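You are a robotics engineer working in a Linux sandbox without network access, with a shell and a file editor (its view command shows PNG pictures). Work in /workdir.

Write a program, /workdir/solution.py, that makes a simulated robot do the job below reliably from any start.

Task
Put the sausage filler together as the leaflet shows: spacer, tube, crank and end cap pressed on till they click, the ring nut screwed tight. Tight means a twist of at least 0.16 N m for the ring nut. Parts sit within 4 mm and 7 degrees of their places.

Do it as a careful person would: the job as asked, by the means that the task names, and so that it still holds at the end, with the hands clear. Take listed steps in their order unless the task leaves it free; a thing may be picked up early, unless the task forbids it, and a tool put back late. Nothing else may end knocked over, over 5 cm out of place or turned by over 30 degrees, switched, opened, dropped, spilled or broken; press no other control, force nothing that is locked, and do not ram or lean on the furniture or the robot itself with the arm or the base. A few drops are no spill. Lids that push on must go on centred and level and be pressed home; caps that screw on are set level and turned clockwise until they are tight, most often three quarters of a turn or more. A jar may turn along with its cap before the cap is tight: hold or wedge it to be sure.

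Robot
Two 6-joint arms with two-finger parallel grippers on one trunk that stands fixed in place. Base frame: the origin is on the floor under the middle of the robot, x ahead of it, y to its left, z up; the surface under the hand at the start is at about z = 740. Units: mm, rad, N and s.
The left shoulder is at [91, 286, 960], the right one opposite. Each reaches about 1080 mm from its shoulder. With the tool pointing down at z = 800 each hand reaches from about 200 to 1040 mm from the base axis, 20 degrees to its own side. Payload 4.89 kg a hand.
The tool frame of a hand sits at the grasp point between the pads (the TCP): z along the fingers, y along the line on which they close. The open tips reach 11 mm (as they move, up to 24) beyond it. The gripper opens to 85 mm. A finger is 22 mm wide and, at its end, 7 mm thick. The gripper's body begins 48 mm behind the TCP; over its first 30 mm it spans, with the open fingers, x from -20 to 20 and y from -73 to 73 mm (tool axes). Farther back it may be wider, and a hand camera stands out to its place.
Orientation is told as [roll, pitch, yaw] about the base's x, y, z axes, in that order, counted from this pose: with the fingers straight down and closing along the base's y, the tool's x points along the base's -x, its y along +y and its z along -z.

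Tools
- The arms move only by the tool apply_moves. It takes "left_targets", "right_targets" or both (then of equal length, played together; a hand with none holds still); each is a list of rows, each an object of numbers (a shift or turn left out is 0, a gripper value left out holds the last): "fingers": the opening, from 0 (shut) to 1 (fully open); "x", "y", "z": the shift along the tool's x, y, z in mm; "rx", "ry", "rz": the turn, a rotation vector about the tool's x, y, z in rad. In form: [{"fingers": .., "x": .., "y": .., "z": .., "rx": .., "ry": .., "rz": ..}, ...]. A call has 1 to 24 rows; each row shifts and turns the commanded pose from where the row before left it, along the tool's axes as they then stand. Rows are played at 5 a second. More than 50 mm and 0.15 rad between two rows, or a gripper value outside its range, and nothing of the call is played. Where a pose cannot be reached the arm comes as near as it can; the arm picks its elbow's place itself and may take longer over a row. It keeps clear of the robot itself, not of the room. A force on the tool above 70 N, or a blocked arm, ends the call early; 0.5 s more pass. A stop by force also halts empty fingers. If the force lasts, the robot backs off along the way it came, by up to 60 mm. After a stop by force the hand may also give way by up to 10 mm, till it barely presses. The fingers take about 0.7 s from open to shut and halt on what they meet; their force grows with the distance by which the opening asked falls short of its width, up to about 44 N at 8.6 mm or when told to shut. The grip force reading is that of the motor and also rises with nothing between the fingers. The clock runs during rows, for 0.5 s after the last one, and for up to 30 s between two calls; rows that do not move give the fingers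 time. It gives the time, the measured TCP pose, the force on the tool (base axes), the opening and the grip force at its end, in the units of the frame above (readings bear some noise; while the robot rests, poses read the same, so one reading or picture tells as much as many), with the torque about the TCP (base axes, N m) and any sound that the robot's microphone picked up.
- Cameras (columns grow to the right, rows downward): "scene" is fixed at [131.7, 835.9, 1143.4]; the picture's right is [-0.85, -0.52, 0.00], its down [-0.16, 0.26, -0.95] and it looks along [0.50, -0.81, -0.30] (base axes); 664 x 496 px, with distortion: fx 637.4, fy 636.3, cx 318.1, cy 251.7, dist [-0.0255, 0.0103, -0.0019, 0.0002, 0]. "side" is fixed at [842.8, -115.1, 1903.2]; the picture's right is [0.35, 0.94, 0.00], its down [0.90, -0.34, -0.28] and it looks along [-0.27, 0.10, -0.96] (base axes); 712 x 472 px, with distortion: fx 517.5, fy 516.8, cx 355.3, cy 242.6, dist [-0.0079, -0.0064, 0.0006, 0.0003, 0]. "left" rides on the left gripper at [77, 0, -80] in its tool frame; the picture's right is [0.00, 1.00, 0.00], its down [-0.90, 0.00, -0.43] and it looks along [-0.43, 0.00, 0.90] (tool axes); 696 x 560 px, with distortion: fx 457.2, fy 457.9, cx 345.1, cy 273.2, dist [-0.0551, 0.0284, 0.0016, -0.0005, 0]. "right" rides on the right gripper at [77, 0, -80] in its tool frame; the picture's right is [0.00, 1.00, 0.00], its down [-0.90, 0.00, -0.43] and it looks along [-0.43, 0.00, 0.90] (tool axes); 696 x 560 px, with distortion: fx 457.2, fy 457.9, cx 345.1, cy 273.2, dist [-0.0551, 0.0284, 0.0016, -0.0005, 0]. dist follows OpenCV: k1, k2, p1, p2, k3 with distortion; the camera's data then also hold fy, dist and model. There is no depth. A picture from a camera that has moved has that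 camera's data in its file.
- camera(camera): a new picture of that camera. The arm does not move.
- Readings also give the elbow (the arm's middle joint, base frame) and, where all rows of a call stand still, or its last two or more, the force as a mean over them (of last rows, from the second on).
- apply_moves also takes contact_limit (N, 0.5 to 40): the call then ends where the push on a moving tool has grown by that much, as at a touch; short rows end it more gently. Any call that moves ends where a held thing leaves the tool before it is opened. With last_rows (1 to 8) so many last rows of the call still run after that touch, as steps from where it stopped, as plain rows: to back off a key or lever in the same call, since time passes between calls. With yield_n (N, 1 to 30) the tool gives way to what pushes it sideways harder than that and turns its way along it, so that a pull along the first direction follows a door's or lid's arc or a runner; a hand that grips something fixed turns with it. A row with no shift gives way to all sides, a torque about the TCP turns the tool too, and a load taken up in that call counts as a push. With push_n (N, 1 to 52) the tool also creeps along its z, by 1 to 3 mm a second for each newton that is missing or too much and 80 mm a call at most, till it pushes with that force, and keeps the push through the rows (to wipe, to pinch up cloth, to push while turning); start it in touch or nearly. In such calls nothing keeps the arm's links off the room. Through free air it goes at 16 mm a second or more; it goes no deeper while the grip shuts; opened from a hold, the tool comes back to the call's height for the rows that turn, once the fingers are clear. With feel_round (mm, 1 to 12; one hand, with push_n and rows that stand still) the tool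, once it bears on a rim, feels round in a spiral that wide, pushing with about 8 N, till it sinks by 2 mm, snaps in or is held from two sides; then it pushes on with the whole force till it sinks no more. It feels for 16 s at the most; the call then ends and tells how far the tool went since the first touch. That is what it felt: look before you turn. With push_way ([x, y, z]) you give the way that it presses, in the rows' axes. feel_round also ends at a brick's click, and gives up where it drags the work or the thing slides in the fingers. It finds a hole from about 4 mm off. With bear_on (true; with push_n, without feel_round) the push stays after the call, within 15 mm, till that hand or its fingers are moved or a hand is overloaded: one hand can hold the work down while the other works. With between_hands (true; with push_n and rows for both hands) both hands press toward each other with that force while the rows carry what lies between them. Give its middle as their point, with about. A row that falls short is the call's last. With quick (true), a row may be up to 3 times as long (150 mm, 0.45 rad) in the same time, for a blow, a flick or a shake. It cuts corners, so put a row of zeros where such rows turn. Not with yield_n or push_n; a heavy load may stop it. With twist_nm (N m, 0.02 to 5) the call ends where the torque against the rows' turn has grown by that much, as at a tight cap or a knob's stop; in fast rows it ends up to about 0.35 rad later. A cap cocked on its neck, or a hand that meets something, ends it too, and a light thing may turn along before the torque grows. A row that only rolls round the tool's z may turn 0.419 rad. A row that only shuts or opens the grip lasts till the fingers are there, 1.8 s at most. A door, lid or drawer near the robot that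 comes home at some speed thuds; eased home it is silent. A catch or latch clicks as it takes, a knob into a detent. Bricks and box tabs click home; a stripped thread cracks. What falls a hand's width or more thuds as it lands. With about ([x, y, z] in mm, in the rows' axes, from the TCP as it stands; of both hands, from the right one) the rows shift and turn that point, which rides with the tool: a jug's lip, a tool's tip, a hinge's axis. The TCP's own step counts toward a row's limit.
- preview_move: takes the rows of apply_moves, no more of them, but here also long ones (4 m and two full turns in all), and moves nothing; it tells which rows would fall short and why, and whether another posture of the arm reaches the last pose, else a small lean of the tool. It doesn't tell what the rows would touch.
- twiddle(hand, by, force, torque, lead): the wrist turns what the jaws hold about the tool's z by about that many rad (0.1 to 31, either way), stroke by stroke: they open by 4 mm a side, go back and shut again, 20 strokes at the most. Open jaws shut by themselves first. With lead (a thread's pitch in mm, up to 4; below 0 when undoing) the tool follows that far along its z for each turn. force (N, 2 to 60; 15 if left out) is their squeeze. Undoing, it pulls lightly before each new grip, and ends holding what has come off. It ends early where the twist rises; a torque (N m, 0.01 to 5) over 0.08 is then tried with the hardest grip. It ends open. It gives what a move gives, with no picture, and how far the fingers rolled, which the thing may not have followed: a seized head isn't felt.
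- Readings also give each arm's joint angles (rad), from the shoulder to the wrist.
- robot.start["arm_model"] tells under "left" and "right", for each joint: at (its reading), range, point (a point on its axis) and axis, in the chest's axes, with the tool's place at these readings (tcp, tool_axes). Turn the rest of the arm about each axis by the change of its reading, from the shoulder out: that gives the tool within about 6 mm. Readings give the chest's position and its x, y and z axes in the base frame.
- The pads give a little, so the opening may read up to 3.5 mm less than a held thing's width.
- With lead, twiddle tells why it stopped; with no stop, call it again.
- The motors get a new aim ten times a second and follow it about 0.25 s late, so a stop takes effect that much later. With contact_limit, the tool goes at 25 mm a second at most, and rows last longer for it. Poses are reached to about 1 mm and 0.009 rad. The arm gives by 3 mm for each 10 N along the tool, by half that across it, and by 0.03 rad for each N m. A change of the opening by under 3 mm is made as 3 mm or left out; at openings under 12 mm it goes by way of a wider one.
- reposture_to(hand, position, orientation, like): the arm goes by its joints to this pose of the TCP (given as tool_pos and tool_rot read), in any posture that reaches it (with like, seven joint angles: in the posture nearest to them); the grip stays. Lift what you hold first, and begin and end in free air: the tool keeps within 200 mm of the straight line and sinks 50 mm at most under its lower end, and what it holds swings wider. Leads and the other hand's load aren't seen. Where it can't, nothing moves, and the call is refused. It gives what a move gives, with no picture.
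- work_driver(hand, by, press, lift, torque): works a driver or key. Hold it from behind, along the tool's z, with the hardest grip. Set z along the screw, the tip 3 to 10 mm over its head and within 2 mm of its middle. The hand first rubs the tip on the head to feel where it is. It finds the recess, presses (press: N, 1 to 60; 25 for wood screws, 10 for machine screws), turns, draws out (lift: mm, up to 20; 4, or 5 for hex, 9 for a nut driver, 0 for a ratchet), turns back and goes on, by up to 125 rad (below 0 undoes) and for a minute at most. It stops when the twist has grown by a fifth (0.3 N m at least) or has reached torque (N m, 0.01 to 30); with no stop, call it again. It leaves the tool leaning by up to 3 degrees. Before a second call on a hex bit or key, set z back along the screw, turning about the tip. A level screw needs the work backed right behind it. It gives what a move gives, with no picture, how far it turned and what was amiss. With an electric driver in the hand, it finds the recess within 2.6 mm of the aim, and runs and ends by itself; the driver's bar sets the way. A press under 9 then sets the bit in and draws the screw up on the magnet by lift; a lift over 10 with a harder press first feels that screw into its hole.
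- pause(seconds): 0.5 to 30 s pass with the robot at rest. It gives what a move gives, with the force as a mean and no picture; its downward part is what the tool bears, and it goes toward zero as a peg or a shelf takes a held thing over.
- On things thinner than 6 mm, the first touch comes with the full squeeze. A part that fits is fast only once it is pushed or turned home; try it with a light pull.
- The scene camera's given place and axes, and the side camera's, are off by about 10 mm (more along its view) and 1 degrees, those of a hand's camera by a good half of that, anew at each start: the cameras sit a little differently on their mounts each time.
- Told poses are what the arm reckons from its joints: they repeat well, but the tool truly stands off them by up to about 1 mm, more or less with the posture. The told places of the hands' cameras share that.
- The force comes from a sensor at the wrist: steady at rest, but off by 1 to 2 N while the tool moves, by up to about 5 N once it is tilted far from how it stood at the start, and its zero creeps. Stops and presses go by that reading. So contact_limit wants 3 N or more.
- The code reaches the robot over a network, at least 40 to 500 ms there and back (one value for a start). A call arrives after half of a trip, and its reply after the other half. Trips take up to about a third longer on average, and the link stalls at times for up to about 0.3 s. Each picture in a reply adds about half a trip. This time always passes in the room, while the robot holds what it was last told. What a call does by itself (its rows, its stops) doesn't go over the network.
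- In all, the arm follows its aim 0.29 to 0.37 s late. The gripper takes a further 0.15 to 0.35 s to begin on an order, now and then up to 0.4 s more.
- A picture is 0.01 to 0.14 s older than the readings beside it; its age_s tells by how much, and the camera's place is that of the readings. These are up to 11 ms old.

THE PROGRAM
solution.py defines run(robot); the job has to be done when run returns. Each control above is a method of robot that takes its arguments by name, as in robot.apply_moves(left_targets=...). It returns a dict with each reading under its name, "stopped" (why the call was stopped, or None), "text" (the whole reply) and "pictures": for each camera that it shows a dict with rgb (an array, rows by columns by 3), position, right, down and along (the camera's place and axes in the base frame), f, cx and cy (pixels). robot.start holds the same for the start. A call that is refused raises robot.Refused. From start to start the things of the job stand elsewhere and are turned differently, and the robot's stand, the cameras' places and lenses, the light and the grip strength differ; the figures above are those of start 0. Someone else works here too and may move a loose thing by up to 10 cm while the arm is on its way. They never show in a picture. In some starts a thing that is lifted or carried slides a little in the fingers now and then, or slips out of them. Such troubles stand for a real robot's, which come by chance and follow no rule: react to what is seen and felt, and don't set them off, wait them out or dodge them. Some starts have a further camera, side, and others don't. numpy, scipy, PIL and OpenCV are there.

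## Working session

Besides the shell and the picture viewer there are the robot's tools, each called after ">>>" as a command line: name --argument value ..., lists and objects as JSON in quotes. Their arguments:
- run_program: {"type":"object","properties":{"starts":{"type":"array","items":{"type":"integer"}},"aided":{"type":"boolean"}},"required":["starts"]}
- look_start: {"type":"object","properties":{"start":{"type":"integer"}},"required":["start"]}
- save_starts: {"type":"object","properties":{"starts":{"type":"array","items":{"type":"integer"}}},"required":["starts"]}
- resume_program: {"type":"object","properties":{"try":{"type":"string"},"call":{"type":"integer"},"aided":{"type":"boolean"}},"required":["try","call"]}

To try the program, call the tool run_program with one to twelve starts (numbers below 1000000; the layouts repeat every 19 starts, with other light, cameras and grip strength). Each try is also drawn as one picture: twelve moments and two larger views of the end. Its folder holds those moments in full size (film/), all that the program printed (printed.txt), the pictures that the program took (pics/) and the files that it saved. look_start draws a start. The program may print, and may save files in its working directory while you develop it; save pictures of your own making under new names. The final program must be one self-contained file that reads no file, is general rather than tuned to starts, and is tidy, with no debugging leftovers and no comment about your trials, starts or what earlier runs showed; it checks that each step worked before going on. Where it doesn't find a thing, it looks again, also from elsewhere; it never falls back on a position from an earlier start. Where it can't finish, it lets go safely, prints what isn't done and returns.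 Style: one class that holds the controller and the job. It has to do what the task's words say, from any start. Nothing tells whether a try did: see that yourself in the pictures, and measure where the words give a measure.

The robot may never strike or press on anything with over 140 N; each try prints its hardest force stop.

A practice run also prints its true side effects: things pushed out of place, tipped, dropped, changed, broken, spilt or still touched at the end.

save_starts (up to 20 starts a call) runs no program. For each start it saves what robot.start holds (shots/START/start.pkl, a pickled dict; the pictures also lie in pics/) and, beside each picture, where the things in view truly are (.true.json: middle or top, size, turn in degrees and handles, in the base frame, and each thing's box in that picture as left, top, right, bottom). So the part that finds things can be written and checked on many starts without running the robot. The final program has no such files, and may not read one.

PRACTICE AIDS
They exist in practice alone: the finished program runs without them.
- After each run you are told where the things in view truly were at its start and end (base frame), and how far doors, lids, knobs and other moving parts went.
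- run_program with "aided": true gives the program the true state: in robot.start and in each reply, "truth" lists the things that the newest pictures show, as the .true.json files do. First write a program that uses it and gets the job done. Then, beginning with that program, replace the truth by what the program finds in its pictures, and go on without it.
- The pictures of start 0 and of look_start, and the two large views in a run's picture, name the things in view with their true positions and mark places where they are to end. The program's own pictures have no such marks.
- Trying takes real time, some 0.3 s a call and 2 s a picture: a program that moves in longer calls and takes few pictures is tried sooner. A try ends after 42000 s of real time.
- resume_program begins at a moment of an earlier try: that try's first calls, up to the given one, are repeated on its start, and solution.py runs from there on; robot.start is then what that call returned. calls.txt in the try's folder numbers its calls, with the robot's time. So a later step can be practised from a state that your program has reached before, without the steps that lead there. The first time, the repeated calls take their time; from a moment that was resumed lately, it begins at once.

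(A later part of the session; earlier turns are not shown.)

```bash
cd /workdir && cat src/a_geometry.py src/b_pictures.py
```

```text
"""Puts the sausage filler together, step by step as its leaflet shows.

Every part has a small solid model. The hand cameras find the parts by matching the models' edges, and the same
models keep the hands clear of what lies about. Lengths are in mm, and angles in degrees unless they are the robot's.
"""
import functools
import itertools
from types import SimpleNamespace as Data

import cv2
import numpy as np
from scipy.optimize import least_squares
from scipy.spatial import cKDTree
from scipy.spatial.transform import Rotation

EX, EY, EZ = np.eye(3)
SAME = np.eye(4)
TABLE = 740


# ---------------------------------------------------------------- poses (4 x 4)

def length(v):
    return np.linalg.norm(v, axis=-1)


def unit(v):
    return np.asarray(v, float) / (length(v)[..., None] + 1e-12)


def pose(place=(0, 0, 0), axes=np.eye(3)):
    T = np.eye(4)
    T[:3, :3], T[:3, 3] = axes, place
    return T


def shift(x=0, y=0, z=0):
    return pose((x, y, z))


def turn(axis, degrees):
    return pose(axes=cv2.Rodrigues(np.radians(degrees) * unit(axis))[0])


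def twist(v):
    """The pose for a shift and a rotation vector."""
    return pose(v[:3], cv2.Rodrigues(np.array(v[3:], float))[0])


def untwist(T):
    return np.r_[T[:3, 3], Rotation.from_matrix(T[:3, :3]).as_rotvec()]


def inv(T):
    return pose(-T[:3, :3].T @ T[:3, 3], T[:3, :3].T)


def moved(T, points):
    return np.asarray(points, float) @ T[:3, :3].T + T[:3, 3]


def frame(z, y, place=(0, 0, 0)):
    """The pose with this z axis and with its y axis as near as can be to y."""
    z = unit(z)
    x = unit(np.cross(y, z))
    return pose(place, np.c_[x, np.cross(z, x), z])


def angle(a, b):
    return np.degrees(np.arccos(np.clip(unit(a) @ unit(b), -1, 1)))


def heading(v):
    return np.degrees(np.arctan2(v[1], v[0]))


def along_path(start, waypoints, stride=45.0, swing=0.14):
    """The poses on straight lines from start through the waypoints, at most a stride and a swing (rad) apart."""
    poses = []
    for end in waypoints:
        step = untwist(inv(start) @ end)
        count = int(max(length(step[:3]) / stride, length(step[3:]) / swing)) + 1
        poses += [start @ twist(step * (i + 1) / count) for i in range(count)]
        start = end
    return poses


# ---------------------------------------------------------------- solids

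def changed(data, **news):
    return Data(**{**vars(data), **news})


def lathe(section, at=SAME, soft=()):
    """A turned solid round the z of `at`; the soft corners of its (r, z) section show no edge."""
    a = np.array(section, float)
    b = np.roll(a, -1, 0)
    normals = unit((b - a)[:, ::-1] * (1, -1))
    normals *= np.sign(np.sum(a[:, 0] * b[:, 1] - a[:, 1] * b[:, 0]))
    return Data(kind="lathe", a=a, b=b, normals=normals, at=at, back=inv(at), soft=soft)


def block(x, y, z, at=SAME):
    lo, hi = np.sort(np.array([x, y, z], float)).T
    return Data(kind="block", lo=lo, hi=hi, at=at, back=inv(at))


def ring(radius, at):
    """A circle that shows as an edge and fills no room."""
    return Data(kind="ring", radius=radius, at=at, back=inv(at))


def circle_samples(r, z, step):
    count = max(12, int(2 * np.pi * r / step))
    t = np.arange(count) * 2 * np.pi / count
    return np.c_[r * np.cos(t), r * np.sin(t), z + 0 * t], np.c_[-np.sin(t), np.cos(t), 0 * t]


def line_samples(p, q, step):
    count = int(length(q - p) / step + 0.5)
    return p + (np.arange(count)[:, None] + 0.5) / max(count, 1) * (q - p), np.tile(unit(q - p), (count, 1))


def solid_edges(solid, eye, step):
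    """Points and tangents on the edges and outlines of a solid, for an eye at this place."""
    eye = moved(solid.back, eye)
    runs = []
    if solid.kind == "ring":
        runs.append(circle_samples(solid.radius, 0, step))
    elif solid.kind == "lathe":
        far, bearing = np.hypot(*eye[:2]), np.arctan2(eye[1], eye[0])
        for i, ((r, z), (r2, z2), (nr, nz)) in enumerate(zip(solid.a, solid.b, solid.normals)):
            if r > 0:
                points, tangents = circle_samples(r, z, step)
                if i in solid.soft:
                    facing = solid.normals[[i - 1, i]] @ [points[:, :2] @ eye[:2] / r - r, eye[2] - points[:, 2]]
                    edge = facing[0] * facing[1] < 0
                    points, tangents = points[edge], tangents[edge]
                runs.append((points, tangents))
            if nr > 0.05:
                cosine = (r * nr - nz * (eye[2] - z)) / (nr * max(far, 1e-6))
                for side in (-1, 1) if abs(cosine) < 1 else ():
                    t = bearing + side * np.arccos(cosine)
                    out = np.array([np.cos(t), np.sin(t), 0])
                    runs.append(line_samples(r * out + z * EZ, r2 * out + z2 * EZ, step))
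    else:
        for axis, high in itertools.product(range(3), ((0, 0), (0, 1), (1, 0), (1, 1))):
            p, q = (np.where(np.insert(high, axis, end), solid.hi, solid.lo) for end in (0, 1))
            runs.append(line_samples(p, q, step))
    points, tangents = (np.vstack(run) for run in zip(*runs))
    return moved(solid.at, points), tangents @ solid.at[:3, :3].T


def hidden_by(solid, points, eye):
    """Which of the points the solid hides from the eye."""
    if solid.kind == "ring":
        return np.zeros(len(points), bool)
    p = moved(solid.back, points)
    d = moved(solid.back, eye) - p
    far, d = length(d), unit(d) + 1e-12
    if solid.kind == "block":
        t = np.sort([(solid.lo + 0.02 - p) / d, (solid.hi - 0.02 - p) / d], 0)
        return np.minimum(t[1].min(1), far) > np.maximum(t[0].max(1), 0.3)
    nr, nz = solid.normals.T
    offset = np.sum(solid.normals * solid.a, 1) - nz * p[:, 2:]
    slope = -nz * d[:, 2:]
    a = nr ** 2 * np.sum(d[:, :2] ** 2, 1)[:, None] - slope ** 2 + 1e-14
    b = nr ** 2 * np.sum(d[:, :2] * p[:, :2], 1)[:, None] - slope * offset
    c = nr ** 2 * np.sum(p[:, :2] ** 2, 1)[:, None] - offset ** 2
    square = np.where(nr == 0, 0, b * b - a * c)
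    lo, hi = np.minimum(solid.a, solid.b) - 1e-3, np.maximum(solid.a, solid.b) + 1e-3
    hidden = np.zeros(len(p), bool)
    for sign in (-1, 1):
        t = (-b + sign * np.sqrt(np.abs(square))) / a
        r = np.hypot(p[:, :1] + t * d[:, :1], p[:, 1:2] + t * d[:, 1:2])
        z = p[:, 2:] + t * d[:, 2:]
        hidden |= np.any((square >= 0) & (t > 0.3) & (t < far[:, None]) & (r >= lo[:, 0]) & (r <= hi[:, 0])
                         & (z >= lo[:, 1]) & (z <= hi[:, 1]), 1)
    return hidden


def distance_to(solid, points):
    """How far the points are from a solid; below zero inside it."""
    if solid.kind == "ring":
        return np.full(len(points), np.inf)
    p = moved(solid.back, points)
    if solid.kind == "block":
        out = np.maximum(solid.lo - p, p - solid.hi)
        return length(np.maximum(out, 0)) + np.minimum(out.max(1), 0)
    p = np.c_[length(p[:, :2]), p[:, 2]][:, None]
    run = solid.b - solid.a
    t = np.clip(np.sum((p - solid.a) * run, 2) / np.sum(run * run, 1), 0, 1)
    crossed = (((solid.a[:, 1] > p[..., 1]) != (solid.b[:, 1] > p[..., 1]))
               & (solid.a[:, 0] + (p[..., 1] - solid.a[:, 1]) * run[:, 0] / (run[:, 1] + 1e-12) > p[..., 0]))
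    return length(p - solid.a - t[..., None] * run).min(1) * np.where(crossed.sum(1) % 2, -1, 1)


def shape(solids, hull=()):
    """A thing made of solids. Those of its hull fill room and hide what is behind them, but show no edges."""
    bulk = [*solids, *hull]
    cloud = np.vstack([solid_edges(changed(solid, soft=()), eye, 7.0)[0] for solid in bulk for eye in 1e4 * np.eye(3)])
    cloud = cloud[np.unique(np.round(cloud / 3), axis=0, return_index=True)[1]]
    middle = (cloud.min(0) + cloud.max(0)) / 2
    return Data(solids=solids, bulk=bulk, cloud=cloud, middle=middle, radius=length(cloud - middle).max() + 5)


def joined(items):
    """One shape from several, each at its pose."""
    def placed(solid, T):
        return changed(solid, at=T @ solid.at, back=inv(T @ solid.at))

    return shape([placed(solid, T) for thing, T in items for solid in thing.solids],
                 [placed(solid, T) for thing, T in items for solid in thing.bulk[len(thing.solids):]])


# ---------------------------------------------------------------- pictures

def make_view(picture, mount, screens):
    """A picture with its camera's pose; screens are the (shape, pose) pairs that stood in its way."""
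    axes = np.array([picture[key] for key in ("right", "down", "along")]).T
    told = pose(picture["position"], Rotation.from_matrix(axes).as_matrix())
    rgb = np.asarray(picture["rgb"], np.float32)
    image = cv2.GaussianBlur(rgb * float(150 / max(np.percentile(rgb, 90), 1)), (0, 0), 0.7)
    return Data(told=told, eye=told @ mount, image=image, screens=screens, maps=None, levels=None,
                f=np.array([picture["f"], picture["fy"]]), dist=np.array(picture["dist"], float),
                centre=np.array([picture["cx"], picture["cy"]]), size=np.array(rgb.shape[1::-1]))


def to_pixels(view, points):
    """Pixels of points that are given in the camera's frame."""
    z = np.maximum(points[..., 2], 1.0)
    x, y = np.clip(points[..., 0] / z, -1.5, 1.5), np.clip(points[..., 1] / z, -1.5, 1.5)
    k1, k2, p1, p2, _ = view.dist
    r2 = x * x + y * y
    gain = 1 + r2 * (k1 + k2 * r2)
    return np.stack([x * gain + 2 * p1 * x * y + p2 * (r2 + 2 * x * x),
                     y * gain + 2 * p2 * x * y + p1 * (r2 + 2 * y * y)], -1) * view.f + view.centre


def project(view, points):
    return to_pixels(view, moved(inv(view.eye), points))


def sample(image, pixels):
    pixels = pixels.astype(np.float32)
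    return cv2.remap(image, pixels[..., 0], pixels[..., 1], cv2.INTER_LINEAR, borderMode=cv2.BORDER_REPLICATE)


def in_sight(view, points, screens):
    """Which of the points (base frame) lie in the picture and behind no screen."""
    pixels, eye = project(view, points), view.eye[:3, 3]
    seen = np.all((pixels > 4) & (pixels < view.size - 5), 1)
    rays = unit(points - eye)
    for thing, T in [*view.screens, *screens]:
        near = seen & (length(np.cross(rays, moved(T, thing.middle) - eye)) < thing.radius)
        for solid in thing.bulk if near.any() else ():
            seen[near] &= ~hidden_by(solid, moved(inv(T), points[near]), moved(inv(T), eye))
    return seen


def outline(thing, eye, step):
    return [np.vstack(run) for run in zip(*(solid_edges(solid, eye, step) for solid in thing.solids))]


def edges(thing, T, view, screens=(), step=2.0):
    """Edge points and tangents (in the thing's frame) that the view shows of a thing at pose T."""
    points, tangents = outline(thing, moved(inv(T), view.eye[:3, 3]), step)
    seen = in_sight(view, moved(T, points), [(thing, T), *screens])
    return points[seen], tangents[seen]


def pixel_normals(view, T, points, tangents):
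    """Pixels of a thing's edge points, the edges' normals there, and how little each is foreshortened."""
    pixels = project(view, moved(T, points))
    along = project(view, moved(T, points + 0.1 * tangents)) - pixels
    full = 0.1 * view.f[0] / length(moved(T, points) - view.eye[:3, 3])
    return pixels, unit(along)[:, ::-1] * (1, -1), np.minimum(length(along) / full, 1)


def clearness(slope, brightness):
    """From 0 for grain or shading to 1 for a plain edge."""
    level = (slope / (2.5 + 0.025 * brightness)) ** 3
    return level / (1 + level)


def find_edges(view, pixels, normals, reach):
    """For each point the offset (px) along its normal to the likeliest edge, and that edge's clearness."""
    offsets = np.arange(-np.ceil(reach) - 1, np.ceil(reach) + 1.1, 0.5)
    line = pixels[:, None] + offsets[:, None] * normals[:, None]
    side = (normals[:, ::-1] * (1, -1))[:, None]
    profile = sum(sample(view.image, line + k * side) for k in (-1.5, 0, 1.5)) / 3
    slope = length(profile[:, 2:] - profile[:, :-2])
    before, here, after = slope[:, :-2], slope[:, 1:-1], slope[:, 2:]
    clear = clearness(here, profile[:, 2:-2].mean(2)) * ((here >= before) & (here > after))
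    where = offsets[2:-2] + 0.25 * (before - after) / np.minimum(before - 2 * here + after, -1e-6)
    best = np.argmax(clear * here ** 0.3 * np.exp(-0.5 * (offsets[2:-2] / (0.7 * reach)) ** 2), 1)
    rows = np.arange(len(best))
    return np.clip(where[rows, best], -reach - 1, reach + 1), clear[rows, best]


def edge_field(image):
    """For each pixel: how clear an edge runs through it, and the direction (rad) of that edge's normal."""
    gx, gy = (cv2.Sobel(image, cv2.CV_32F, *order, scale=1 / 8) for order in ((1, 0), (0, 1)))
    xx, xy, yy = (cv2.GaussianBlur(np.sum(a * b, 2), (0, 0), 0.8) for a, b in ((gx, gx), (gx, gy), (gy, gy)))
    slope = np.sqrt(np.hypot(xx - yy, 2 * xy))
    clear = clearness(slope, image.mean(2)) * np.minimum(slope / (cv2.blur(slope, (7, 7)) + 0.1), 1.5) / 1.5
    return clear, np.arctan2(2 * xy, xx - yy) / 2


def edge_maps(image):
    """For each of eight directions of the normal: how clear an edge runs through or near each pixel."""
    clear, way = edge_field(image)
    return np.array([cv2.GaussianBlur(cv2.dilate(clear * np.maximum(np.cos(2 * way - k * np.pi / 4), 0) ** 2,
                                                 np.ones((3, 3))), (0, 0), 1) for k in range(8)])


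def direction_bins(normals):
    return np.round(np.arctan2(normals[:, 1], normals[:, 0]) * 8 / np.pi).astype(int) % 8


def peaks(scores, count, apart):
    """The (row, column) places of the highest local maxima."""
    scores = np.asarray(scores, np.float32)
    places = np.argwhere(scores >= cv2.dilate(scores, np.ones((2 * apart + 1,) * 2)))
    return places[np.argsort(-scores[tuple(places.T)])[:count]]


def fit(thing, guess, views, pivot, spread, screens=()):
    """The pose near a guess at which a thing's edges suit the views best, and the share of them that is seen there.

    spread tells how far the guess may be off: three shifts along and three turns about the axes of the pivot. The
    thing may also look a little bigger or smaller than its model, so that its size counts for little as a distance.
    """
    sigma = np.r_[spread[:3], np.radians(spread[3:]), min(0.008, 0.25 / thing.radius)]

    def posed(x):
        return pivot @ twist(x[:6] * sigma[:6]) @ inv(pivot) @ guess

    def swollen(x):
        gain = x[6] * sigma[6]
        return posed(x) @ pose(-gain * thing.middle, (1 + gain) * np.eye(3))

    def slopes(view, x, points):
        pixels = project(view, moved(swollen(x), points))
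        return np.stack([project(view, moved(swollen(x + d), points)) - pixels for d in 1e-3 * np.eye(7)], -1) * 1e3

    def first_tries(view):
        points, tangents = edges(thing, guess, view, screens, max(2.0, thing.radius / 25))
        if len(points) < 10:
            return []
        if view.maps is None:
            view.maps = edge_maps(view.image)
        pixels, normals, _ = pixel_normals(view, guess, points, tangents)
        gain = slopes(view, np.zeros(7), points).mean(0)
        du, dv = (np.linspace(-reach, reach, min(int(reach) + 1, 45) | 1) for reach in 3 * length(gain))
        u, v = (np.clip(pixels[:, i, None] + d + 0.5, 0, view.size[i] - 1).astype(int) for i, d in enumerate((du, dv)))
        scores = view.maps[direction_bins(normals)[:, None, None], v[:, :, None], u[:, None, :]].mean(0)
        return [np.linalg.pinv(gain) @ (du[j], dv[i]) for i, j in peaks(scores, 2, 2)]

    def refined(x):
        for i, reach in enumerate((8, 6, 4, 3, 2.5, 2, 1.5, 1.5)):
            if i in (0, 4):
                outlines = [(view, *edges(thing, posed(x), view, screens)) for view in views]
            normal, pull, shares = np.eye(7), -x, []
            for view, points, tangents in (each for each in outlines if len(each[1]) > 10):
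                pixels, normals, weights = pixel_normals(view, swollen(x), points, tangents)
                offsets, clear = find_edges(view, pixels, normals, reach)
                J = np.einsum("nk,nkj->nj", normals, slopes(view, x, points))
                trust = weights * clear / (1 + (offsets / (0.6 * reach)) ** 2) * 25 / (100 + weights.sum())
                normal, pull = normal + J.T @ (J * trust[:, None]), pull + J.T @ (trust * offsets)
                shares.append(np.sum(weights * clear * np.exp(-0.5 * (offsets / 1.2) ** 2)) / (weights.sum() + 5))
            x = x + np.linalg.solve(normal, pull)
        return x, shares or [0.0]

    x, shares = max((refined(x) for x in [np.zeros(7), *first_tries(views[-1])]),
                    key=lambda result: np.mean(result[1]) - 0.004 * result[0] @ result[0])
    return Data(pose=posed(x), swollen=swollen(x), share=np.mean(shares), least=min(shares))


def find_mount(thing, guess, views, mount):
    """Where a camera is, seen from where it is told to be, from its views of a thing that stands on the table.

    Gives that mount, the thing's pose, and how many of the views bear them out.
    """
    level = shift(*guess[:2, 3], TABLE) @ turn(EZ, heading(guess[:, 0]))
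    x = np.r_[untwist(mount), np.zeros(6)]

    def misses(x):
        rows = [(to_pixels(view, moved(inv(view.told @ twist(x[:6])) @ level @ twist(x[6:]), points)) - pixels).ravel()
                * weight for view, points, pixels, weight in seen]
        return np.concatenate([*rows, x / (6, 6, 6, 0.015, 0.015, 0.015, 30, 30, 0.7, 0.002, 0.002, 0.2)])

    for spread in (8, 3, 1.5):
        T, seen = level @ twist(x[6:]), []
        for view in views:
            view.eye = view.told @ twist(x[:6])
            found = fit(thing, T, [view], T @ shift(*thing.middle), spread * np.array([1, 1, 1, 0.2, 0.2, 0.3]))
            if found.share > 0.5:
                points = edges(thing, found.pose, view)[0]
                weight = 5 * found.share ** 3 / np.sqrt(len(points))
                seen.append((view, points, project(view, moved(found.swollen, points)), weight))
        x = least_squares(misses, x, x_scale="jac").x
    return twist(x[:6]), level @ twist(x[6:]), len(seen)


def lettering(thing, T, line, views):
    """How much the brightness flickers along a line of points on a thing."""
    flicker = []
    for view in views:
        seen = in_sight(view, moved(T, line), [(thing, T)])
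        green = np.log(sample(view.image, project(view, moved(T, line))[None])[0, :, 1] + 20)
        flicker += list(np.abs(np.diff(green))[seen[1:] & seen[:-1]])
    return np.sum(flicker) / (len(flicker) + 1)


# ---------------------------------------------------------------- searching the table

CELL = 2.5
LAYER = 4
MARGIN = 90    # cells round a chart that only serve the outlines of things near its border


def level_edges(view):
    """A picture of the view's edges, taken as level: vectors at twice their normals' headings; then colour, weight."""
    clear, way = edge_field(view.image)
    x, y = np.meshgrid(*((np.arange(n) - c) / f for n, c, f in zip(view.size, view.centre, view.f)))
    across = np.tensordot(view.eye[:3, :3], [np.cos(way), np.sin(way), -np.cos(way) * x - np.sin(way) * y], 1)
    twice = 2 * np.radians(heading(across))
    image = np.dstack([clear * np.cos(twice), clear * np.sin(twice), np.log(view.image + 8), np.ones_like(way)])
    return cv2.GaussianBlur(image.astype(np.float32), (0, 0), 1.8)


def uncovered(view, things):
    """1 for the pixels that show none of the things, else 0."""
    free = np.pad(np.ones(view.size[::-1] - 2, np.float32), 1)
    for thing, T in things:
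        for solid in thing.solids:
            points = moved(inv(view.eye) @ T, solid_edges(changed(solid, soft=()), 1e4 * EZ, 6.0)[0])
            if np.any(points[:, 2] > 20):
                corners = cv2.convexHull(to_pixels(view, points[points[:, 2] > 20]).astype(np.int32))
                cv2.fillConvexPoly(free, corners, 0)
    return cv2.erode(free, np.ones((11, 11)))


def make_chart(views, low, high, known):
    """What the views agree on over a rectangle of the table, known things left out: layer(k) holds it k layers up."""
    for view in views:
        view.levels = level_edges(view) if view.levels is None else view.levels
    images = [view.levels * uncovered(view, [*view.screens, *known])[..., None] for view in views]
    x, y = (np.arange(a - MARGIN * CELL, b + MARGIN * CELL, CELL) for a, b in zip(low, high))
    few = np.stack(np.meshgrid(x[2::5], y[2::5], TABLE, indexing="ij"), -1)[:, :, 0]

    @functools.cache
    def layer(k):
        total = sum(sample(image, cv2.resize(project(view, few + k * LAYER * EZ), None, fx=5, fy=5))
                    for view, image in zip(views, images))
        return np.moveaxis(total[..., :5] / np.maximum(total[..., 5:], (1.5, 1.5, 0.01, 0.01, 0.01)), 2, 0).astype("f4")

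    return Data(layer=layer, low=np.array(low), size=np.array(few.shape[:2]) * 5 - 2 * MARGIN)


def search(chart, thing, stances, count):
    """The poses on the chart at which a thing is likeliest to be, with their scores; each is a shifted stance."""
    @functools.cache
    def tinted(k):
        return np.clip(np.tensordot(thing.tint[:3], chart.layer(k)[2:], 1) - thing.tint[3], -0.3, 0.3) - 0.3

    best, which = np.full(chart.size, -np.inf), np.zeros(chart.size, int)
    for i, T in enumerate(stances):
        eye = moved(inv(T), (1, 2, 2000))
        points, tangents = outline(thing, eye, max(4.0, thing.radius / 9))
        hidden = np.any([hidden_by(solid, points, eye) for solid in thing.bulk], 0)
        points, tangents = moved(T, points), tangents @ T[:3, :3].T
        shown = ~hidden & (np.abs(tangents[:, 2]) < 0.5)
        cells = np.round(points[shown] / (CELL, CELL, LAYER)).astype(int) + (MARGIN, MARGIN, 0)
        scores = np.zeros(chart.size, np.float32)
        for (a, b, k), twice in zip(cells, 2 * np.radians(heading(tangents[shown].T))):
            window = np.s_[a:a + chart.size[0], b:b + chart.size[1]]
            scores -= float(np.cos(twice)) * chart.layer(k)[0][window] + float(np.sin(twice)) * chart.layer(k)[1][window]
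            if thing.tint:
                scores += 0.5 * tinted(k)[window]
        scores /= len(cells)
        best, which = np.maximum(best, scores), np.where(scores > best, i, which)
    return [(shift(*(chart.low + CELL * cell), TABLE) @ stances[which[tuple(cell)]], best[tuple(cell)])
            for cell in peaks(best, count, 3)]
```

```bash
cd /workdir && cat src/c_models.py
```

```text
# ---------------------------------------------------------------- the robot's body

SIDES = {"left": 1, "right": -1}
DOWN = frame(-EZ, EY)
CAMERA = frame((-0.43, 0, 0.903), (-1, 0, 0), (77, 0, -80))
GIVE = np.array([0.15, 0.15, 0.3])    # mm per N along the tool's axes


def tip_reach(opening):
    """How far the fingertips stand out beyond the tool's origin."""
    return np.interp(opening, (0, 25, 45, 60, 72, 85), (24.1, 23.9, 21.7, 19.1, 15.8, 10.7))


def hand_shape(opening):
    half, tip = opening / 2, tip_reach(opening)
    solids = [block((-21, 21), (-39, 39), (-85, -47)), lathe([(0, -270), (41, -270), (41, -84), (0, -84)])]
    for s in (-1, 1):
        solids += [block((-12, 12), (s * (half - 1), s * (half + 8)), (tip - 39, tip + 1)),
                   block((-15, 15), (s * (half + 2), s * (half + 18)), (tip - 50, tip - 8)),
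                   block((-20, 20), (s * (0.5 * half + 7), s * (0.45 * half + 55)), (tip - 100, tip - 43))]
    return shape(solids)


def hand_balls(opening):
    """Balls (x, y, z, radius) that fill the hand, in the tool's frame."""
    half, tip = opening / 2, tip_reach(opening)
    balls = [(0, -18, -68, 22), (0, 18, -68, 22), (0, 0, -105, 45), (0, 0, -150, 44), (0, 0, -195, 44),
             (-40, 0, -103, 25), (55, 0, -105, 18), (83, 0, -92, 27)]
    for s in (-1, 1):
        balls += [(x, s * (half + 3.2), tip - z, 3.1) for x in (-8, -2.7, 2.7, 8) for z in (3, 8, 14, 21, 29)]
        balls += [(x, s * (half + 10), tip - z, 7) for x in (-6, 6) for z in (17, 30, 44)]
        balls += [(x, s * (0.47 * half + y), tip - z, 11) for x in (-9, 9) for y in (20, 43) for z in (54, 76)]
    return np.array(balls)


def posture(hand, poses):
    """For tool poses: how far the arm is from its limits (above zero is inside), and balls that fill its wrist."""
    side = SIDES[hand]
    x, y, z, place = np.moveaxis(np.asarray(poses)[:, :3], 2, 0)
    wrist = place - 242 * z
    out = wrist - (60, 420 * side, 960)
    pan = np.arctan2(out[:, 1], out[:, 0]) + side * np.arcsin(np.minimum(134 / length(out[:, :2]), 1))
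    across = np.c_[-np.sin(pan), np.cos(pan), 0 * pan]
    link = np.cross(z, across)
    bend, link = length(link), unit(link)
    stretch = length(out - 100 * link + 134 * side * across)
    roll = np.arctan2(np.sum(y * link, 1), -np.sum(x * link, 1))
    margins = np.c_[(805 - stretch) / 40, (stretch - 190) / 40, (wrist[:, 0] - 355) / 20, (bend - 0.3) / 0.1,
                    (2.98 - np.abs(roll)) / 0.25]
    centres = [wrist + 15 * link, *(wrist - 100 * link + side * k * across for k in (-10, 65, 140))]
    return margins, np.stack([np.c_[centre, np.full(len(centre), 68)] for centre in centres], 1)


# ---------------------------------------------------------------- the parts

TRAY_FLOOR = 4
AXIAL = frame(EX, EY)


def grip(lean, z, width, pad, spare=14, turns=range(0, 360, 15), at=SAME):
    """A way to take a part across the z of `at`, turned about it by any of the turns.

    The hand leans from that axis toward its x, the camera trailing. The axis' point z lies on a point of the pads:
    pad tells how far that is from their middle and from their tips.
    """
    lean = np.radians(lean)
    tool = frame((-np.sin(lean), 0, -np.cos(lean)), EY, (0, 0, z)) @ shift(-pad[0], 0, pad[1] - tip_reach(width))
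    return [Data(tool=at @ turn(EZ, a) @ tool, point=moved(at, (0, 0, z)), way=-at[:3, 2], width=width,
                 opening=width + spare) for a in turns]


def part(solids, hull=(), hand=None, seat=SAME, entry=0, stop=0, clicks=False, grips=(), handles=(), shoves=(),
         rests=(SAME,), period=0, tint=None):
    """A part of the filler, in a frame in which it goes on along -z.

    seat is its pose in the barrel's frame, entry how far from there it first meets the others, and stop how near the
    fingers can bring it. It is put on with one of its grips and pushed further with one of its shoves; its handles
    only serve to lay it down anew. The rests are its ways to lie, the handiest first, and period is the turn about z
    after which it is the same again (0 for a round part). A tint weighs the logs of red, green and blue, and tells
    what their sum should be at least.
    """
    thing = shape(solids, hull)
    rests = [shift(*-moved(T, thing.middle)[:2], -moved(T, thing.cloud)[:, 2].min()) @ T for T in rests]
    return Data(**vars(thing), hand=hand, seat=seat, entry=entry, stop=stop, clicks=clicks, grips=grips,
                handles=handles or grips, shoves=shoves, rests=rests, period=period, tint=tint)


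def stances(thing, rest):
    """The ways in which a thing may be turned as it lies on one of its rests."""
    span = 360 if rest[2, 2] < 0.99 else thing.period
    return [turn(EZ, yaw) @ rest for yaw in np.arange(-span / 2, span / 2 + 0.1, 360 / thing.radius)]


def tray(hand, cradles):
    rims = [*(block((162.5 * s, 164.6 * s), (-115, 115), (4, 12)) for s in (-1, 1)),
            *(block((-145, 145), (132.3 * s, 134.6 * s), (4, 12)) for s in (-1, 1))]
    return part(rims, [block((-163, 163), (-133, 133), (0, TRAY_FLOOR)), *cradles], hand, period=40)


def at_front(x):
    return frame(-EX, EY, (x, 0, 0))


def at_rear(x):
    return frame(EX, -EY, (x, 0, 0))


CORNER = (-11, 0)
ON_STAND = shift(4, 0, 128.5)    # the barrel's frame, seen from the stand
LABEL = [(x, -44, 14) for x in range(-45, 45)]
NECK = shift(x=4)
PITCH = 2.5
HANDLE = shift(x=73)
LYING = turn(EY, -90)
PARTS = {
    "stand": part(
        [block((-79.8, 79.8), (-64.8, 64.8), (6.9, 13.7)), block((-20, 20), (-20, 20), (13.7, 70)),
         *(block((12.7 * s, 20 * s), (-20, 20), (70, 100)) for s in (-1, 1)),
         *(block((-12.7, 12.7), (12.7 * s, 20 * s), (70, 100)) for s in (-1, 1)),
         *(ring(3.5, frame(EY, EZ, (0, 20.03 * s, 84))) for s in (-1, 1))],
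        hull=[block((-76, 76), (-61, 61), (0, 7))], seat=inv(ON_STAND), period=180, tint=(1, -1, 0, 0.6),
        grips=[g for lean in (0, 20) for g in grip(lean, 78, 40, (0, 18), 30, range(0, 360, 90))]),
    "barrel": part(
        [lathe([(17.6, -44), (22.5, -44), (23, -42), (23, 32.4), (23, 44), (6.5, 44), (6.5, 32.4), (17.6, 32.4)],
               AXIAL, soft=(2,)),
         lathe([(16, 10), (20, 10), (20, 69.5), (17, 69.5), (16, 68.5)], NECK),
         block((-22, 14), (-16, 16), (-28.5, -22)), block((-16, 8), (-12, 12), (-54, -28.5))],
        hull=[block((-14, 6), (-10, 10), (-56.5, -54))], hand="right", entry=28, period=360,
        grips=[g for lean in (0, 15, 30) for g in grip(lean, 50, 40, (0, 15), 24, range(0, 360, 30), NECK)],
        shoves=grip(44, 0, 22, CORNER, at=at_rear(44))),
    "lock pin": part(
        [lathe([(0, 0), (1.2, 0), (3, 4), (3, 46), (10, 46), (10, 64), (8, 66), (0, 66)], soft=(2,))],
        hand="left", seat=frame(-EY, -EX, (-4, 26, -44.5)), entry=46, rests=[LYING],
        grips=grip(60, 50.6, 20, (11, 6), 12, (0,)), stop=20, shoves=grip(60, 69, 0, (-8, 3), 0)),
    "auger": part(
        [lathe([(0, 0), (3, 0), (3, 9), (4.4, 9), (4.4, 23), (6, 23), (6, 47), (16.5, 47), (16.5, 50), (9, 50),
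                (9, 115.3), (4, 115.3), (4, 128), (0, 128)])],
        hull=[lathe([(0, 50.5), (17, 50.5), (17, 114), (0, 114)])],
        hand="left", seat=at_front(79), entry=123, rests=[LYING],
        grips=grip(90, 87, 34, (0, 8), 16, (-20, -10, 0, 10, 20)), stop=51, shoves=grip(90, 128, 0, (-11, 7), 0)),
    "spacer": part(
        [lathe([(14.5, 0), (17.2, 0), (17.2, 6), (22.5, 6), (22.5, 16), (15.3, 16), (14.5, 15.2)]),
         lathe([(5.4, 0), (7.7, 0), (7.7, 6.4), (5.4, 6.4)])],
        hand="left", seat=at_front(-38.3), entry=11, clicks=True, grips=grip(44, 6.3, 45, CORNER),
        shoves=grip(44, 16, 30, CORNER), tint=(-1, 0, 1, 0)),
    "tube": part(
        [lathe([(11, 0), (14, 0), (14, 8.4), (22.5, 8.4), (22.5, 10.7), (13.7, 10.7), (9.5, 76), (7.3, 76)])],
        hand="left", seat=at_front(-46.3), entry=9, clicks=True, rests=[SAME, turn(EY, -101)],
        grips=[*grip(90, 27, 25.5, (0, 8), 14, range(0, 360, 10)), *grip(44, 14, 26.5, CORNER)],
        handles=[g for lean in (-90, 60, 90) for g in grip(lean, 27, 25.5, (0, 8), 14)]),
    "ring nut": part(
        [lathe([(16.6, 26), (27.7, 26), (27.7, 30), (16.6, 30)])],
        hull=[lathe([(23.5, 0), (30, 0), (30, 28), (23.5, 28)])],
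        hand="left", seat=at_front(-32.5), entry=90, grips=grip(45, 4, 58.5, CORNER, 17),
        shoves=grip(44, 30, 37, CORNER)),
    "thrust collar": part(
        [lathe([(6.9, 0), (13, 0), (13, 11), (7.7, 11), (6.9, 10.2)])],
        hand="right", seat=at_rear(44), entry=35, grips=grip(44, 1.3, 26, CORNER), tint=(-1, 1, 0, 0)),
    "crank": part(
        [lathe([(5.1, 0), (12, 0), (12, 13.5), (5.1, 13.5)]), block((10, 84), (-6, 6), (1, 9)),
         lathe([(0, 9), (6.7, 9), (10.4, 41), (9.1, 57), (7, 60), (0, 60)], HANDLE, soft=(2, 3, 4))],
        hand="right", seat=at_rear(55.5) @ turn(EZ, 180), entry=24, period=360, clicks=True,
        rests=[SAME, turn(EY, 3.5) @ turn(EX, 86), turn(EY, 3.5) @ turn(EX, -86)],
        grips=grip(44, 1.8, 24, CORNER, 14, (150, 165, 180, 195, 210)),
        handles=[g for lean in (35, 45, 55, 65, 90, -90)
                 for g in grip(lean, 40, 21, (5, 5), 14, (70, 80, 90, 100, 110, 250, 260, 270, 280, 290), HANDLE)]),
    "end cap": part(
        [lathe([(0, 0), (11, 0), (11, 16), (9, 18), (0, 18)])],
        hand="right", seat=at_rear(70), entry=9, clicks=True, grips=grip(44, 3, 22, CORNER),
        shoves=grip(44, 18, 0, CORNER), tint=(-0.33, -0.33, -0.33, -4.3)),
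    "hopper": part(
        [lathe([(20.5, 0), (23.5, 0), (23.5, 18), (52.2, 30), (52.2, 48), (49.6, 48), (49.6, 32), (25.6, 21),
                (17, 21), (16, 20), (16, 18), (20.5, 18)])],
        hand="right", seat=NECK @ shift(z=51.5), entry=18,
        grips=[g for a in range(0, 360, 15) for flip in (0, 180) for lean in (0, 20)
               for g in grip(lean, 41, 3.5, (0, 6), 20, (flip,), turn(EZ, a) @ shift(y=50.5))]),
    "pusher": part(
        [lathe([(0, 0), (14, 0), (15, 2), (15, 44), (21, 44), (21, 49), (11, 49), (11, 77), (14, 82), (14, 89),
                (11, 91), (0, 91)], soft=(1, 2, 7, 8, 9, 10))],
        hand="right", seat=NECK @ shift(z=29.5), entry=43,
        grips=[g for lean in (0, 20) for g in grip(lean, 85, 28, (0, 12), 20, range(0, 360, 30))]),
}
CRADLED = {
    "lock pin": ("green tray", shift(-60, -60, 23) @ LYING),
    "auger": ("green tray", shift(104.5, -73, 27) @ turn(EZ, -90) @ LYING),
    "barrel": ("orange tray", shift(90, 56, 61.5) @ turn(EZ, -89)),
}
TRAYS = {
    "green tray": tray("left", [block((-22, 0), (-half, half), (z - 4, z + 4), CRADLED[name][1]) for name, half, z in (
        ("lock pin", 14.4, 56.4), ("lock pin", 7.4, 10.3), ("auger", 21.7, 56.8), ("auger", 21.7, 104.7))]),
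    "orange tray": tray("right", [block((-29, 21), (-25, 25), (-60, -31), CRADLED["barrel"][1])]),
}
THINGS = {
    **PARTS, **TRAYS,
    "table": shape([block((0, 1600), (-1000, 1000), (-60, 0))]),
    "leaflet": shape([block((0, 200), (-600, 600), (0, 330), turn(EY, 30))]),    # all the room that it may take
    "unseen": shape([block((300, 1200), (-800, 800), (0, 135))]),               # where parts not yet found may be
}
ROOM = ("table", "leaflet", "unseen")
```

```bash
cd /workdir && sed -n 1,380p src/d_job.py
```

```text
# ---------------------------------------------------------------- the job

OTHER = {"left": "right", "right": "left"}
STILL = [np.zeros(6)] * 3
SEEN = 0.45    # the share of a thing's edges that must show for it to count as seen
NUDGES = ((0, 0), (1.3, 0), (-1.3, 0), (0, 1.3), (0, -1.3), (1.8, 1.8), (-1.8, 1.8), (-1.8, -1.8), (1.8, -1.8))


class Trouble(Exception):
    """Something went wrong that may be mended by looking and trying again."""


class FillerJob:
    def __init__(self, robot):
        self.robot = robot
        self.reply = robot.start
        self.places = {"table": shift(z=TABLE), "unseen": shift(z=TABLE), "leaflet": shift(830, 0, TABLE)}
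        self.loads = {}                             # what each hand carries; such a part has no place
        self.fitted = []                            # the parts that are on the filler
        self.astray = set()                         # the parts that have to be searched for again
        self.clicked = False
        self.surveys = 0
        self.zero = dict.fromkeys(SIDES, np.zeros(3))
        self.mounts = dict.fromkeys(SIDES, SAME)    # where each hand camera is, seen from where it is told to be
        self.lenses = {hand: make_view(robot.start["pictures"][hand], SAME, []) for hand in SIDES}
        self.aims = {hand: self.lenses[hand].told @ inv(CAMERA) for hand in SIDES}
        self.bias = {hand: self.aims[hand][:3, 3] - robot.start[hand + "_tool_pos"] for hand in SIDES}

    # ------------------------------------------------------------ moving

    def tool(self, hand):
        axes = Rotation.from_euler("xyz", self.reply[hand + "_tool_rot"]).as_matrix()
        return pose(self.reply[hand + "_tool_pos"] + self.bias[hand], axes) @ DOWN

    def width(self, hand):
        return self.reply[hand + "_gripper_width"]

    def force(self, hand):
        """The force on a hand since it was last zeroed."""
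        return np.array(self.reply.get(hand + "_mean force") or self.reply[hand + "_wrist_force"]) - self.zero[hand]

    def play(self, steps, opening=None, **options):
        """Plays a list of steps for each hand, and keeps track of where the hands are told to be."""
        rows = {hand + "_targets": [dict(zip(("x", "y", "z", "rx", "ry", "rz"), map(float, step)))
                                    for step in steps[hand]] for hand in steps}
        for hand in steps if opening is not None else ():
            rows[hand + "_targets"][0]["fingers"] = min(opening / 85, 1.0)
        self.reply = self.robot.apply_moves(**rows, **options)
        self.clicked |= any(sound in str(self.reply.get("heard")) for sound in ("snap", "click"))
        for hand in steps:
            for step in steps[hand]:
                self.aims[hand] = self.aims[hand] @ twist(step)
            miss = untwist(inv(self.aims[hand]) @ self.tool(hand))
            lost = self.reply["stopped"] or "push_n" in options or length(miss[:3]) > 2 or length(miss[3:]) > 0.02
            self.aims[hand] = self.aims[hand] @ twist(miss * (1.0 if lost else 0.3))
        for hand, load in list(self.loads.items()):
            if self.width(hand) < 0.4 * load.grip.width:
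                del self.loads[hand]
                self.astray.add(load.name)
                raise Trouble(f"the {load.name} has slipped out of the fingers")
        return self.reply["stopped"]

    def fingers(self, hand, opening):
        self.play({hand: STILL[:1]}, opening)

    def move(self, hand, waypoints, opening=None, stride=45.0, swing=0.14, then=(), **options):
        """Goes through the waypoints in straight lines. Tells whether a limit among the options ended the move."""
        poses = [self.aims[hand], *along_path(self.aims[hand], waypoints, stride, swing)]
        steps = [untwist(inv(a) @ b) for a, b in zip(poses, poses[1:])] + list(then)
        for first in range(0, len(steps), 24):
            stopped = self.play({hand: steps[first:first + 24]}, None if first else opening, **options)
            if stopped and "left the tool" in stopped:
                self.play({hand: STILL})
                here = min(range(len(poses)), key=lambda i: length(untwist(inv(poses[i]) @ self.tool(hand))))
                return self.move(hand, poses[here + 1:] or poses[-1:], None, stride, swing, then, **options)
            if stopped and not options:
                raise Trouble(f"the {hand} arm was stopped ({stopped})")
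            if stopped:
                return True
        return False

    def settle(self, hand, goal):
        """Goes gently to a pose, and takes the force there as zero."""
        self.move(hand, [goal], stride=15, then=STILL)
        self.zero[hand] = self.zero[hand] + self.force(hand)

    def feel(self, hand, step, stride=2.0, force=6):
        """Shifts the hand slowly by a step, or till it touches something. Tells whether it did."""
        return self.move(hand, [shift(*step) @ self.aims[hand]], stride=stride, contact_limit=force)

    def back_off(self, hand, step):
        self.move(hand, [shift(*step) @ self.tool(hand)], stride=15)

    def bear(self, pushes):
        """Shifts the hands' aims by as much as their arms give, so that each pushes with the force asked of it."""
        steps = {}
        for hand, push in pushes.items():
            lacking = (push + self.force(hand)) @ self.tool(hand)[:3, :3]
            steps[hand] = [np.r_[GIVE * lacking / 3, 0, 0, 0]] * 3 + STILL
        self.play(steps)
        self.aims.update({hand: self.tool(hand) for hand in pushes})

    def relax(self, *hands):
        for _ in range(4):
            if max(length(self.force(hand)) for hand in hands) < 3:
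                break
            self.bear(dict.fromkeys(hands, np.zeros(3)))

    # ------------------------------------------------------------ keeping clear

    def things(self, *skip):
        return [(THINGS[name], T) for name, T in self.places.items() if name not in skip]

    def balls(self, hand, poses, opening, load=None):
        """Balls that fill the hand, its load and its wrist at each pose, and the arm's margins there."""
        own = hand_balls(opening)
        if load:
            cloud = moved(load.pose, PARTS[load.name].cloud[::3])
            own = np.vstack([own, np.c_[cloud, np.ones(len(cloud))]])
        margins, wrist = posture(hand, poses)
        return np.concatenate([[np.c_[moved(T, own[:, :3]), own[:, 3]] for T in poses], wrist], 1), margins

    def strain(self, hand, poses, opening, skip=(), load=None, room=1.5, slack=0.0):
        """For each tool pose, how cramped it is for the arm and the hand; infinite where it can't be taken."""
        balls, margins = self.balls(hand, poses, opening, load)
        flat = balls.reshape(-1, 4)
        gaps = np.full(len(flat), 70.0)
        other = OTHER[hand]
        for ball in self.balls(other, [self.tool(other)], self.width(other))[0][0]:
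            if ball[3] > 5:
                gaps = np.minimum(gaps, length(flat[:, :3] - ball[:3]) - ball[3] - flat[:, 3] - 3)
        for thing, T in self.things(*skip):
            local = moved(inv(T), flat[:, :3])
            near = length(local - thing.middle) - flat[:, 3] < thing.radius + 70
            for solid in thing.bulk:
                gaps[near] = np.minimum(gaps[near], distance_to(solid, local[near]) - flat[near, 3])
        gaps = gaps.reshape(len(poses), -1)
        cost = np.exp(-margins).sum(1) + 0.3 * np.exp(-gaps / (room + 0.2 * balls[..., 3])).sum(1)
        return np.where((margins.min(1) > -0.2 * slack) & (gaps.min(1) > -slack), cost, np.inf)

    def route(self, hand, goal, opening):
        """The waypoints of the least cramped way to a pose, or None."""
        start, routes = self.tool(hand), []
        for top in np.arange(min(start[2, 3], goal[2, 3], 1120), 1130, 40):
            up, over = (shift(z=max(top - T[2, 3], 0)) @ T for T in (start, goal))
            middle = (up[:3, 3] + over[:3, 3]) / 2
            for via in ([], [shift(*middle) @ DOWN], [shift(min(middle[0], 580), *middle[1:]) @ DOWN]):
                waypoints = [up, *via, over, goal]
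                poses = along_path(start, waypoints, 25, 0.2)
                cost = self.strain(hand, poses, opening, load=self.loads.get(hand), room=5, slack=1.5)
                routes.append((np.sum(cost + 0.3), waypoints))
        cost, waypoints = min(routes, key=lambda route: route[0])
        return waypoints if cost < np.inf else None

    def travel(self, hand, goal, opening=None):
        waypoints = self.route(hand, goal, max(self.width(hand), opening or 0))
        if waypoints is None:
            raise Trouble(f"the {hand} hand has no free way")
        self.move(hand, waypoints, opening)

    def park(self, hand):
        goal = shift(500, 400 * SIDES[hand], 1020) @ DOWN
        if length(untwist(inv(goal) @ self.tool(hand))) < 3:
            return
        if self.route(hand, goal, self.width(hand)) is None:
            self.feel(hand, 50 * unit(EZ - self.tool(hand)[:3, 2]), 4.5, 15)
        self.travel(hand, goal)

    # ------------------------------------------------------------ looking

    def look(self, hand):
        picture = self.robot.camera(camera=hand)["pictures"][hand]
        screens = [(hand_shape(self.width(side)), self.tool(side)) for side in SIDES]
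        return make_view(picture, self.mounts[hand], screens)

    def survey(self, hand):
        """Pictures of the hand's side of the table; no two surveys in a row are taken from the same places."""
        self.surveys += 1
        aside = np.array([(0, 0, 0), (-40, 50, -30), (10, -50, -20)])[(self.surveys - 1) // 2 % 3]
        self.park(OTHER[hand])
        views = []
        for x, y in ((520, 450), (770, 450), (650, 310), (770, 170), (520, 170)):
            self.travel(hand, shift(*(aside + (x, y * SIDES[hand], 1090))) @ DOWN, None if hand in self.loads else 85)
            views.append(self.look(hand))
        return views

    def floor(self, place):
        """The height of the table or the tray under a place."""
        return TABLE + TRAY_FLOOR * any(np.all(np.abs(moved(inv(self.places[name]), place)[:2]) < (163, 133))
                                        for name in TRAYS if name in self.places)

    def cradle(self, name):
        tray, place = CRADLED[name]
        return self.places[tray] @ place

    def rested(self, name, T):
        """The pose T, made exact if the thing is plainly on one of its rests."""
        thing = THINGS[name]
        middle = moved(T, thing.middle)
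        rest = min(thing.rests, key=lambda rest: angle(rest[2, :3], T[2, :3]))
        floor = TABLE if name in TRAYS else self.floor(middle)
        if name in CRADLED and length(moved(self.cradle(name), thing.middle) - middle) < 10:
            rest, floor = shift(*-moved(self.cradle(name), thing.middle)[:2]) @ self.cradle(name), 0
        exact = shift(*middle[:2], floor) @ turn(EZ, heading((T @ inv(rest))[:, 0])) @ rest
        rims = [(rim, self.places[tray]) for tray in TRAYS if tray in self.places and name not in TRAYS
                for rim in TRAYS[tray].solids]
        propped = any(distance_to(rim, moved(inv(at) @ exact, thing.cloud)).min() < 0 for rim, at in rims)
        near = angle(rest[2, :3], T[2, :3]) < 6 and length(moved(exact, thing.middle) - middle) < 5
        return exact if name in TRAYS or near and not propped else T

    def fit_on_table(self, name, guess, views, spread):
        """Fits a thing to those three of the views that show it best."""
        thing, screens = THINGS[name], self.things(name, *ROOM)
        middle = moved(guess, thing.middle)
        views = sorted(views, key=lambda view: len(edges(thing, guess, view, screens, 6.0)[0])
                       / length(view.eye[:3, 3] - middle))[-3:]
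        found = fit(thing, guess, views, shift(*middle), spread, screens)
        return changed(found, pose=self.rested(name, found.pose))

    def spot(self, name, hand, views):
        """The pose of a thing that the views show anywhere on the hand's side of the table, or None."""
        thing = THINGS[name]
        for view in views:
            view.eye = view.told @ self.mounts[hand]
        if name in CRADLED:
            found = self.fit_on_table(name, self.cradle(name), views, (2, 2, 0.5, 0.5, 0.5, 2))
            if found.share > SEEN - 0.1:
                return found.pose
        xs = (480, 1040) if name in TRAYS else self.bench()[0] + np.array([-195, 200])
        ys = sorted((-160 * SIDES[hand], 680 * SIDES[hand]))
        chart = make_chart(views, *zip(xs, ys), self.things(name, *ROOM, *self.fitted))
        tries = sorted((each for rest in thing.rests for each in search(chart, thing, stances(thing, rest), 3)),
                       key=lambda each: -each[1])
        spread = (4, 4, 4, 1, 1, 2) if thing.radius > 100 else (3, 3, 2.5, 4, 4, 5)
        fits = [self.fit_on_table(name, T if name in TRAYS else shift(z=self.floor(T[:3, 3]) - TABLE) @ T, views, spread)
                for T, score in tries[:5] if score >= tries[0][1] - 0.1]
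        best = max(fits, key=lambda found: found.share)
        return best.pose if best.share > SEEN else None

    def find(self, name, known=None):
        """Finds a thing in the known surveys, or else in new ones."""
        first = THINGS[name].hand or "left"
        for hand in (first, first, OTHER[first])[:3 if name in PARTS else 2]:
            T = self.spot(name, hand, known[hand] if known else self.survey(hand))
            known = None
            if T is not None:
                break
        else:
            raise Trouble(f"the {name} is nowhere to be seen")
        if name in self.fitted:
            before = self.places[name]
            self.shift_filler(T @ turn(EZ, 180 * (T[:, 0] @ before[:, 0] < 0)) @ inv(before))
        else:
            self.places[name] = T
        self.astray.discard(name)

    def bench(self):
        """The point on the table midway between the trays."""
        return np.mean([self.places[name][:3, 3] for name in TRAYS], 0)

    def calibrate(self, hand):
        """Finds how the hand's camera sits on its mount, and where the stand is and which way its label faces."""
        self.park(OTHER[hand])
        stand, views = PARTS["stand"], []
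        for bearing, dip, distance in ((0, 60, 270), (60, 50, 260), (100, 70, 240), (0, 85, 230), (-60, 50, 260),
                                       (-100, 70, 240), (25, 42, 300), (-25, 72, 330), (45, 65, 260), (-45, 40, 280)):
            eye = shift(*self.places["stand"][:2, 3], TABLE + 50) @ turn(EZ, bearing) @ turn(EY, dip) @ frame(EX, EZ)
            goal = eye @ shift(z=-distance) @ inv(CAMERA)
            waypoints = len(views) < 6 and self.strain(hand, [goal], 85)[0] < 5 and self.route(hand, goal, 85)
            if waypoints:
                self.move(hand, waypoints, 85)
                views.append(self.look(hand))
        mount, T, agreeing = find_mount(stand, self.places["stand"], views, self.mounts[hand])
        if agreeing < max(3, len(views) - 1):
            self.astray.add("stand")
            raise Trouble(f"the {hand} camera can't make out the stand")
        self.mounts[hand] = mount
        self.places["stand"] = max((T, T @ turn(EZ, 180)), key=lambda T: lettering(stand, T, LABEL, views))

    def take_stock(self):
        views = {hand: self.survey(hand) for hand in SIDES}
        for name in (*TRAYS, "stand"):
            self.find(name, views)
        self.places["leaflet"] = shift(max(self.places[name][0, 3] for name in TRAYS) + 205, 0, TABLE)
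        for hand in ("right", "left"):
            self.calibrate(hand)
        for name in (*TRAYS, *CRADLED, "hopper", "spacer", "ring nut", "thrust collar", "end cap", "pusher", "tube",
                     "crank"):
            self.find(name, views)
        del self.places["unseen"]

    def peek(self, hand, like, name, point, aside=False):
        """Takes a close picture of a point of a part, with the tool turned like the given pose or well aside of it."""
        swings = [(axis, degrees) for axis in (EX, EY, EX + EY, EX - EY) for degrees in (-50, -35, 35, 50)]
        load, opening = self.loads.get(hand), self.width(hand) if hand in self.loads else 85
        around = moved(self.places[name], PARTS[name].cloud)
        around = around[np.argsort(length(around - point))[:150:3]]
        screens = self.things(name, *ROOM)
        goals, costs = [], []
        for (axis, degrees), distance in itertools.product(swings if aside else [(EX, 0)], (180, 220, 270)):
            eye = pose(point, (like @ CAMERA)[:3, :3]) @ turn(axis, degrees) @ shift(z=-distance)
            goals.append(eye @ inv(CAMERA))
            blockers = [(PARTS[load.name], goals[-1] @ load.pose)] if load else []
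            seen = in_sight(changed(self.lenses[hand], eye=eye), around, screens + blockers).mean()
            costs.append(3 * (1 - seen) + distance / 200 - abs(degrees) / 40 + 2 * max(eye[2, 2] + 0.5, 0))
        costs = costs + self.strain(hand, goals, opening, load=load, room=6)
        for i in np.argsort(costs)[:3]:
            waypoints = costs[i] < np.inf and self.route(hand, goals[i], opening)
            if waypoints:
                self.move(hand, waypoints, None if load else 85)
                return [self.look(hand)]
        return []

    def sight_part(self, name, views):
        """Fits a part that lies about to close views of it."""
        found = self.fit_on_table(name, self.places[name], views, (3, 3, 1.5, 3, 3, 4))
        if found.least < SEEN - 0.1 or found.share < SEEN:
            self.astray.add(name)
            raise Trouble(f"the {name} is not where it was")
        self.places[name] = found.pose

    def shift_filler(self, change):
        for name in self.fitted:
            self.places[name] = change @ self.places[name]

    def sight_filler(self, views, base):
        """Fits the stand, or the barrel with what is fast on it, and moves all fitted parts along with it."""
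        names = [name for name in self.fitted if name == base or base == "barrel" and PARTS[name].clicks]
        before = self.places[base]
        thing = joined([(PARTS[name], inv(before) @ self.places[name]) for name in names])
        found = fit(thing, before, views, before, (3, 3, 1, 0.5, 0.5, 2), self.things(*names, *ROOM))
        if found.share < SEEN:
            self.astray.add("stand")
            raise Trouble(f"the {base} is not where it was")
        self.shift_filler(found.pose @ inv(before))

    def sight_load(self, hand, views):
        """Finds how the part sits in the fingers. From then on it hides from the views what is behind it."""
        load, tool = self.loads[hand], views[-1].told @ inv(CAMERA)
        part = PARTS[load.name]
        pivot = pose(moved(tool @ load.pose, load.grip.point), tool[:3, :3])
        rolls = range(-15, 16, 5) if load.name == "crank" else (0,)
        found = max((fit(part, tool @ load.pose @ turn(EZ, roll), views[-1:], pivot, (1, 0.7, 1, 1.5, 3, 1.5))
                     for roll in rolls), key=lambda result: result.share)
        if found.share < SEEN - 0.1:
            raise Trouble(f"the {load.name} has shifted in the fingers")
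        load.pose = inv(tool) @ found.pose
        for view in views:
            view.screens.append((part, view.told @ inv(CAMERA) @ load.pose))

    # ------------------------------------------------------------ taking and leaving

    def grip_strains(self, hand, name, T, grips):
        """How cramped each of the grips is for a part at pose T, on the way in as well."""
        costs = np.zeros(len(grips))
        for opening in {g.opening for g in grips}:
            some = [i for i, g in enumerate(grips) if g.opening == opening]
            poses = [T @ grips[i].tool @ shift(z=-back) for back in (0, 20, 70) for i in some]
            costs[some] = self.imagine(name, T, lambda: self.strain(hand, poses, opening)).reshape(3, -1).sum(0)
        return costs

    def take(self, hand, name, chosen):
        """Looks at a part from two sides on the way to it, grips it and lifts it."""
        T = self.places[name]
        views = self.peek(hand, T @ chosen.tool, name, moved(T, PARTS[name].middle), aside=True)
        if views:
            self.sight_part(name, views)
        self.travel(hand, self.places[name] @ chosen.tool @ shift(z=-50), 85)
        self.sight_part(name, [*views, self.look(hand)])
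        goal = self.places[name] @ chosen.tool
        self.move(hand, [goal @ shift(z=-40)], chosen.opening, then=STILL)
        touched = self.move(hand, [goal], stride=4.5, contact_limit=7)
        if not touched:
            self.fingers(hand, 0)
        if touched or abs(self.width(hand) - chosen.width) > min(4.5, 0.7 * chosen.width):
            self.fingers(hand, chosen.opening)
            self.move(hand, [goal @ shift(z=-50)], stride=15)
            self.astray.add(name)
            raise Trouble(f"the fingers did not get round the {name}")
        self.loads[hand] = Data(name=name, grip=chosen, pose=inv(chosen.tool))
```

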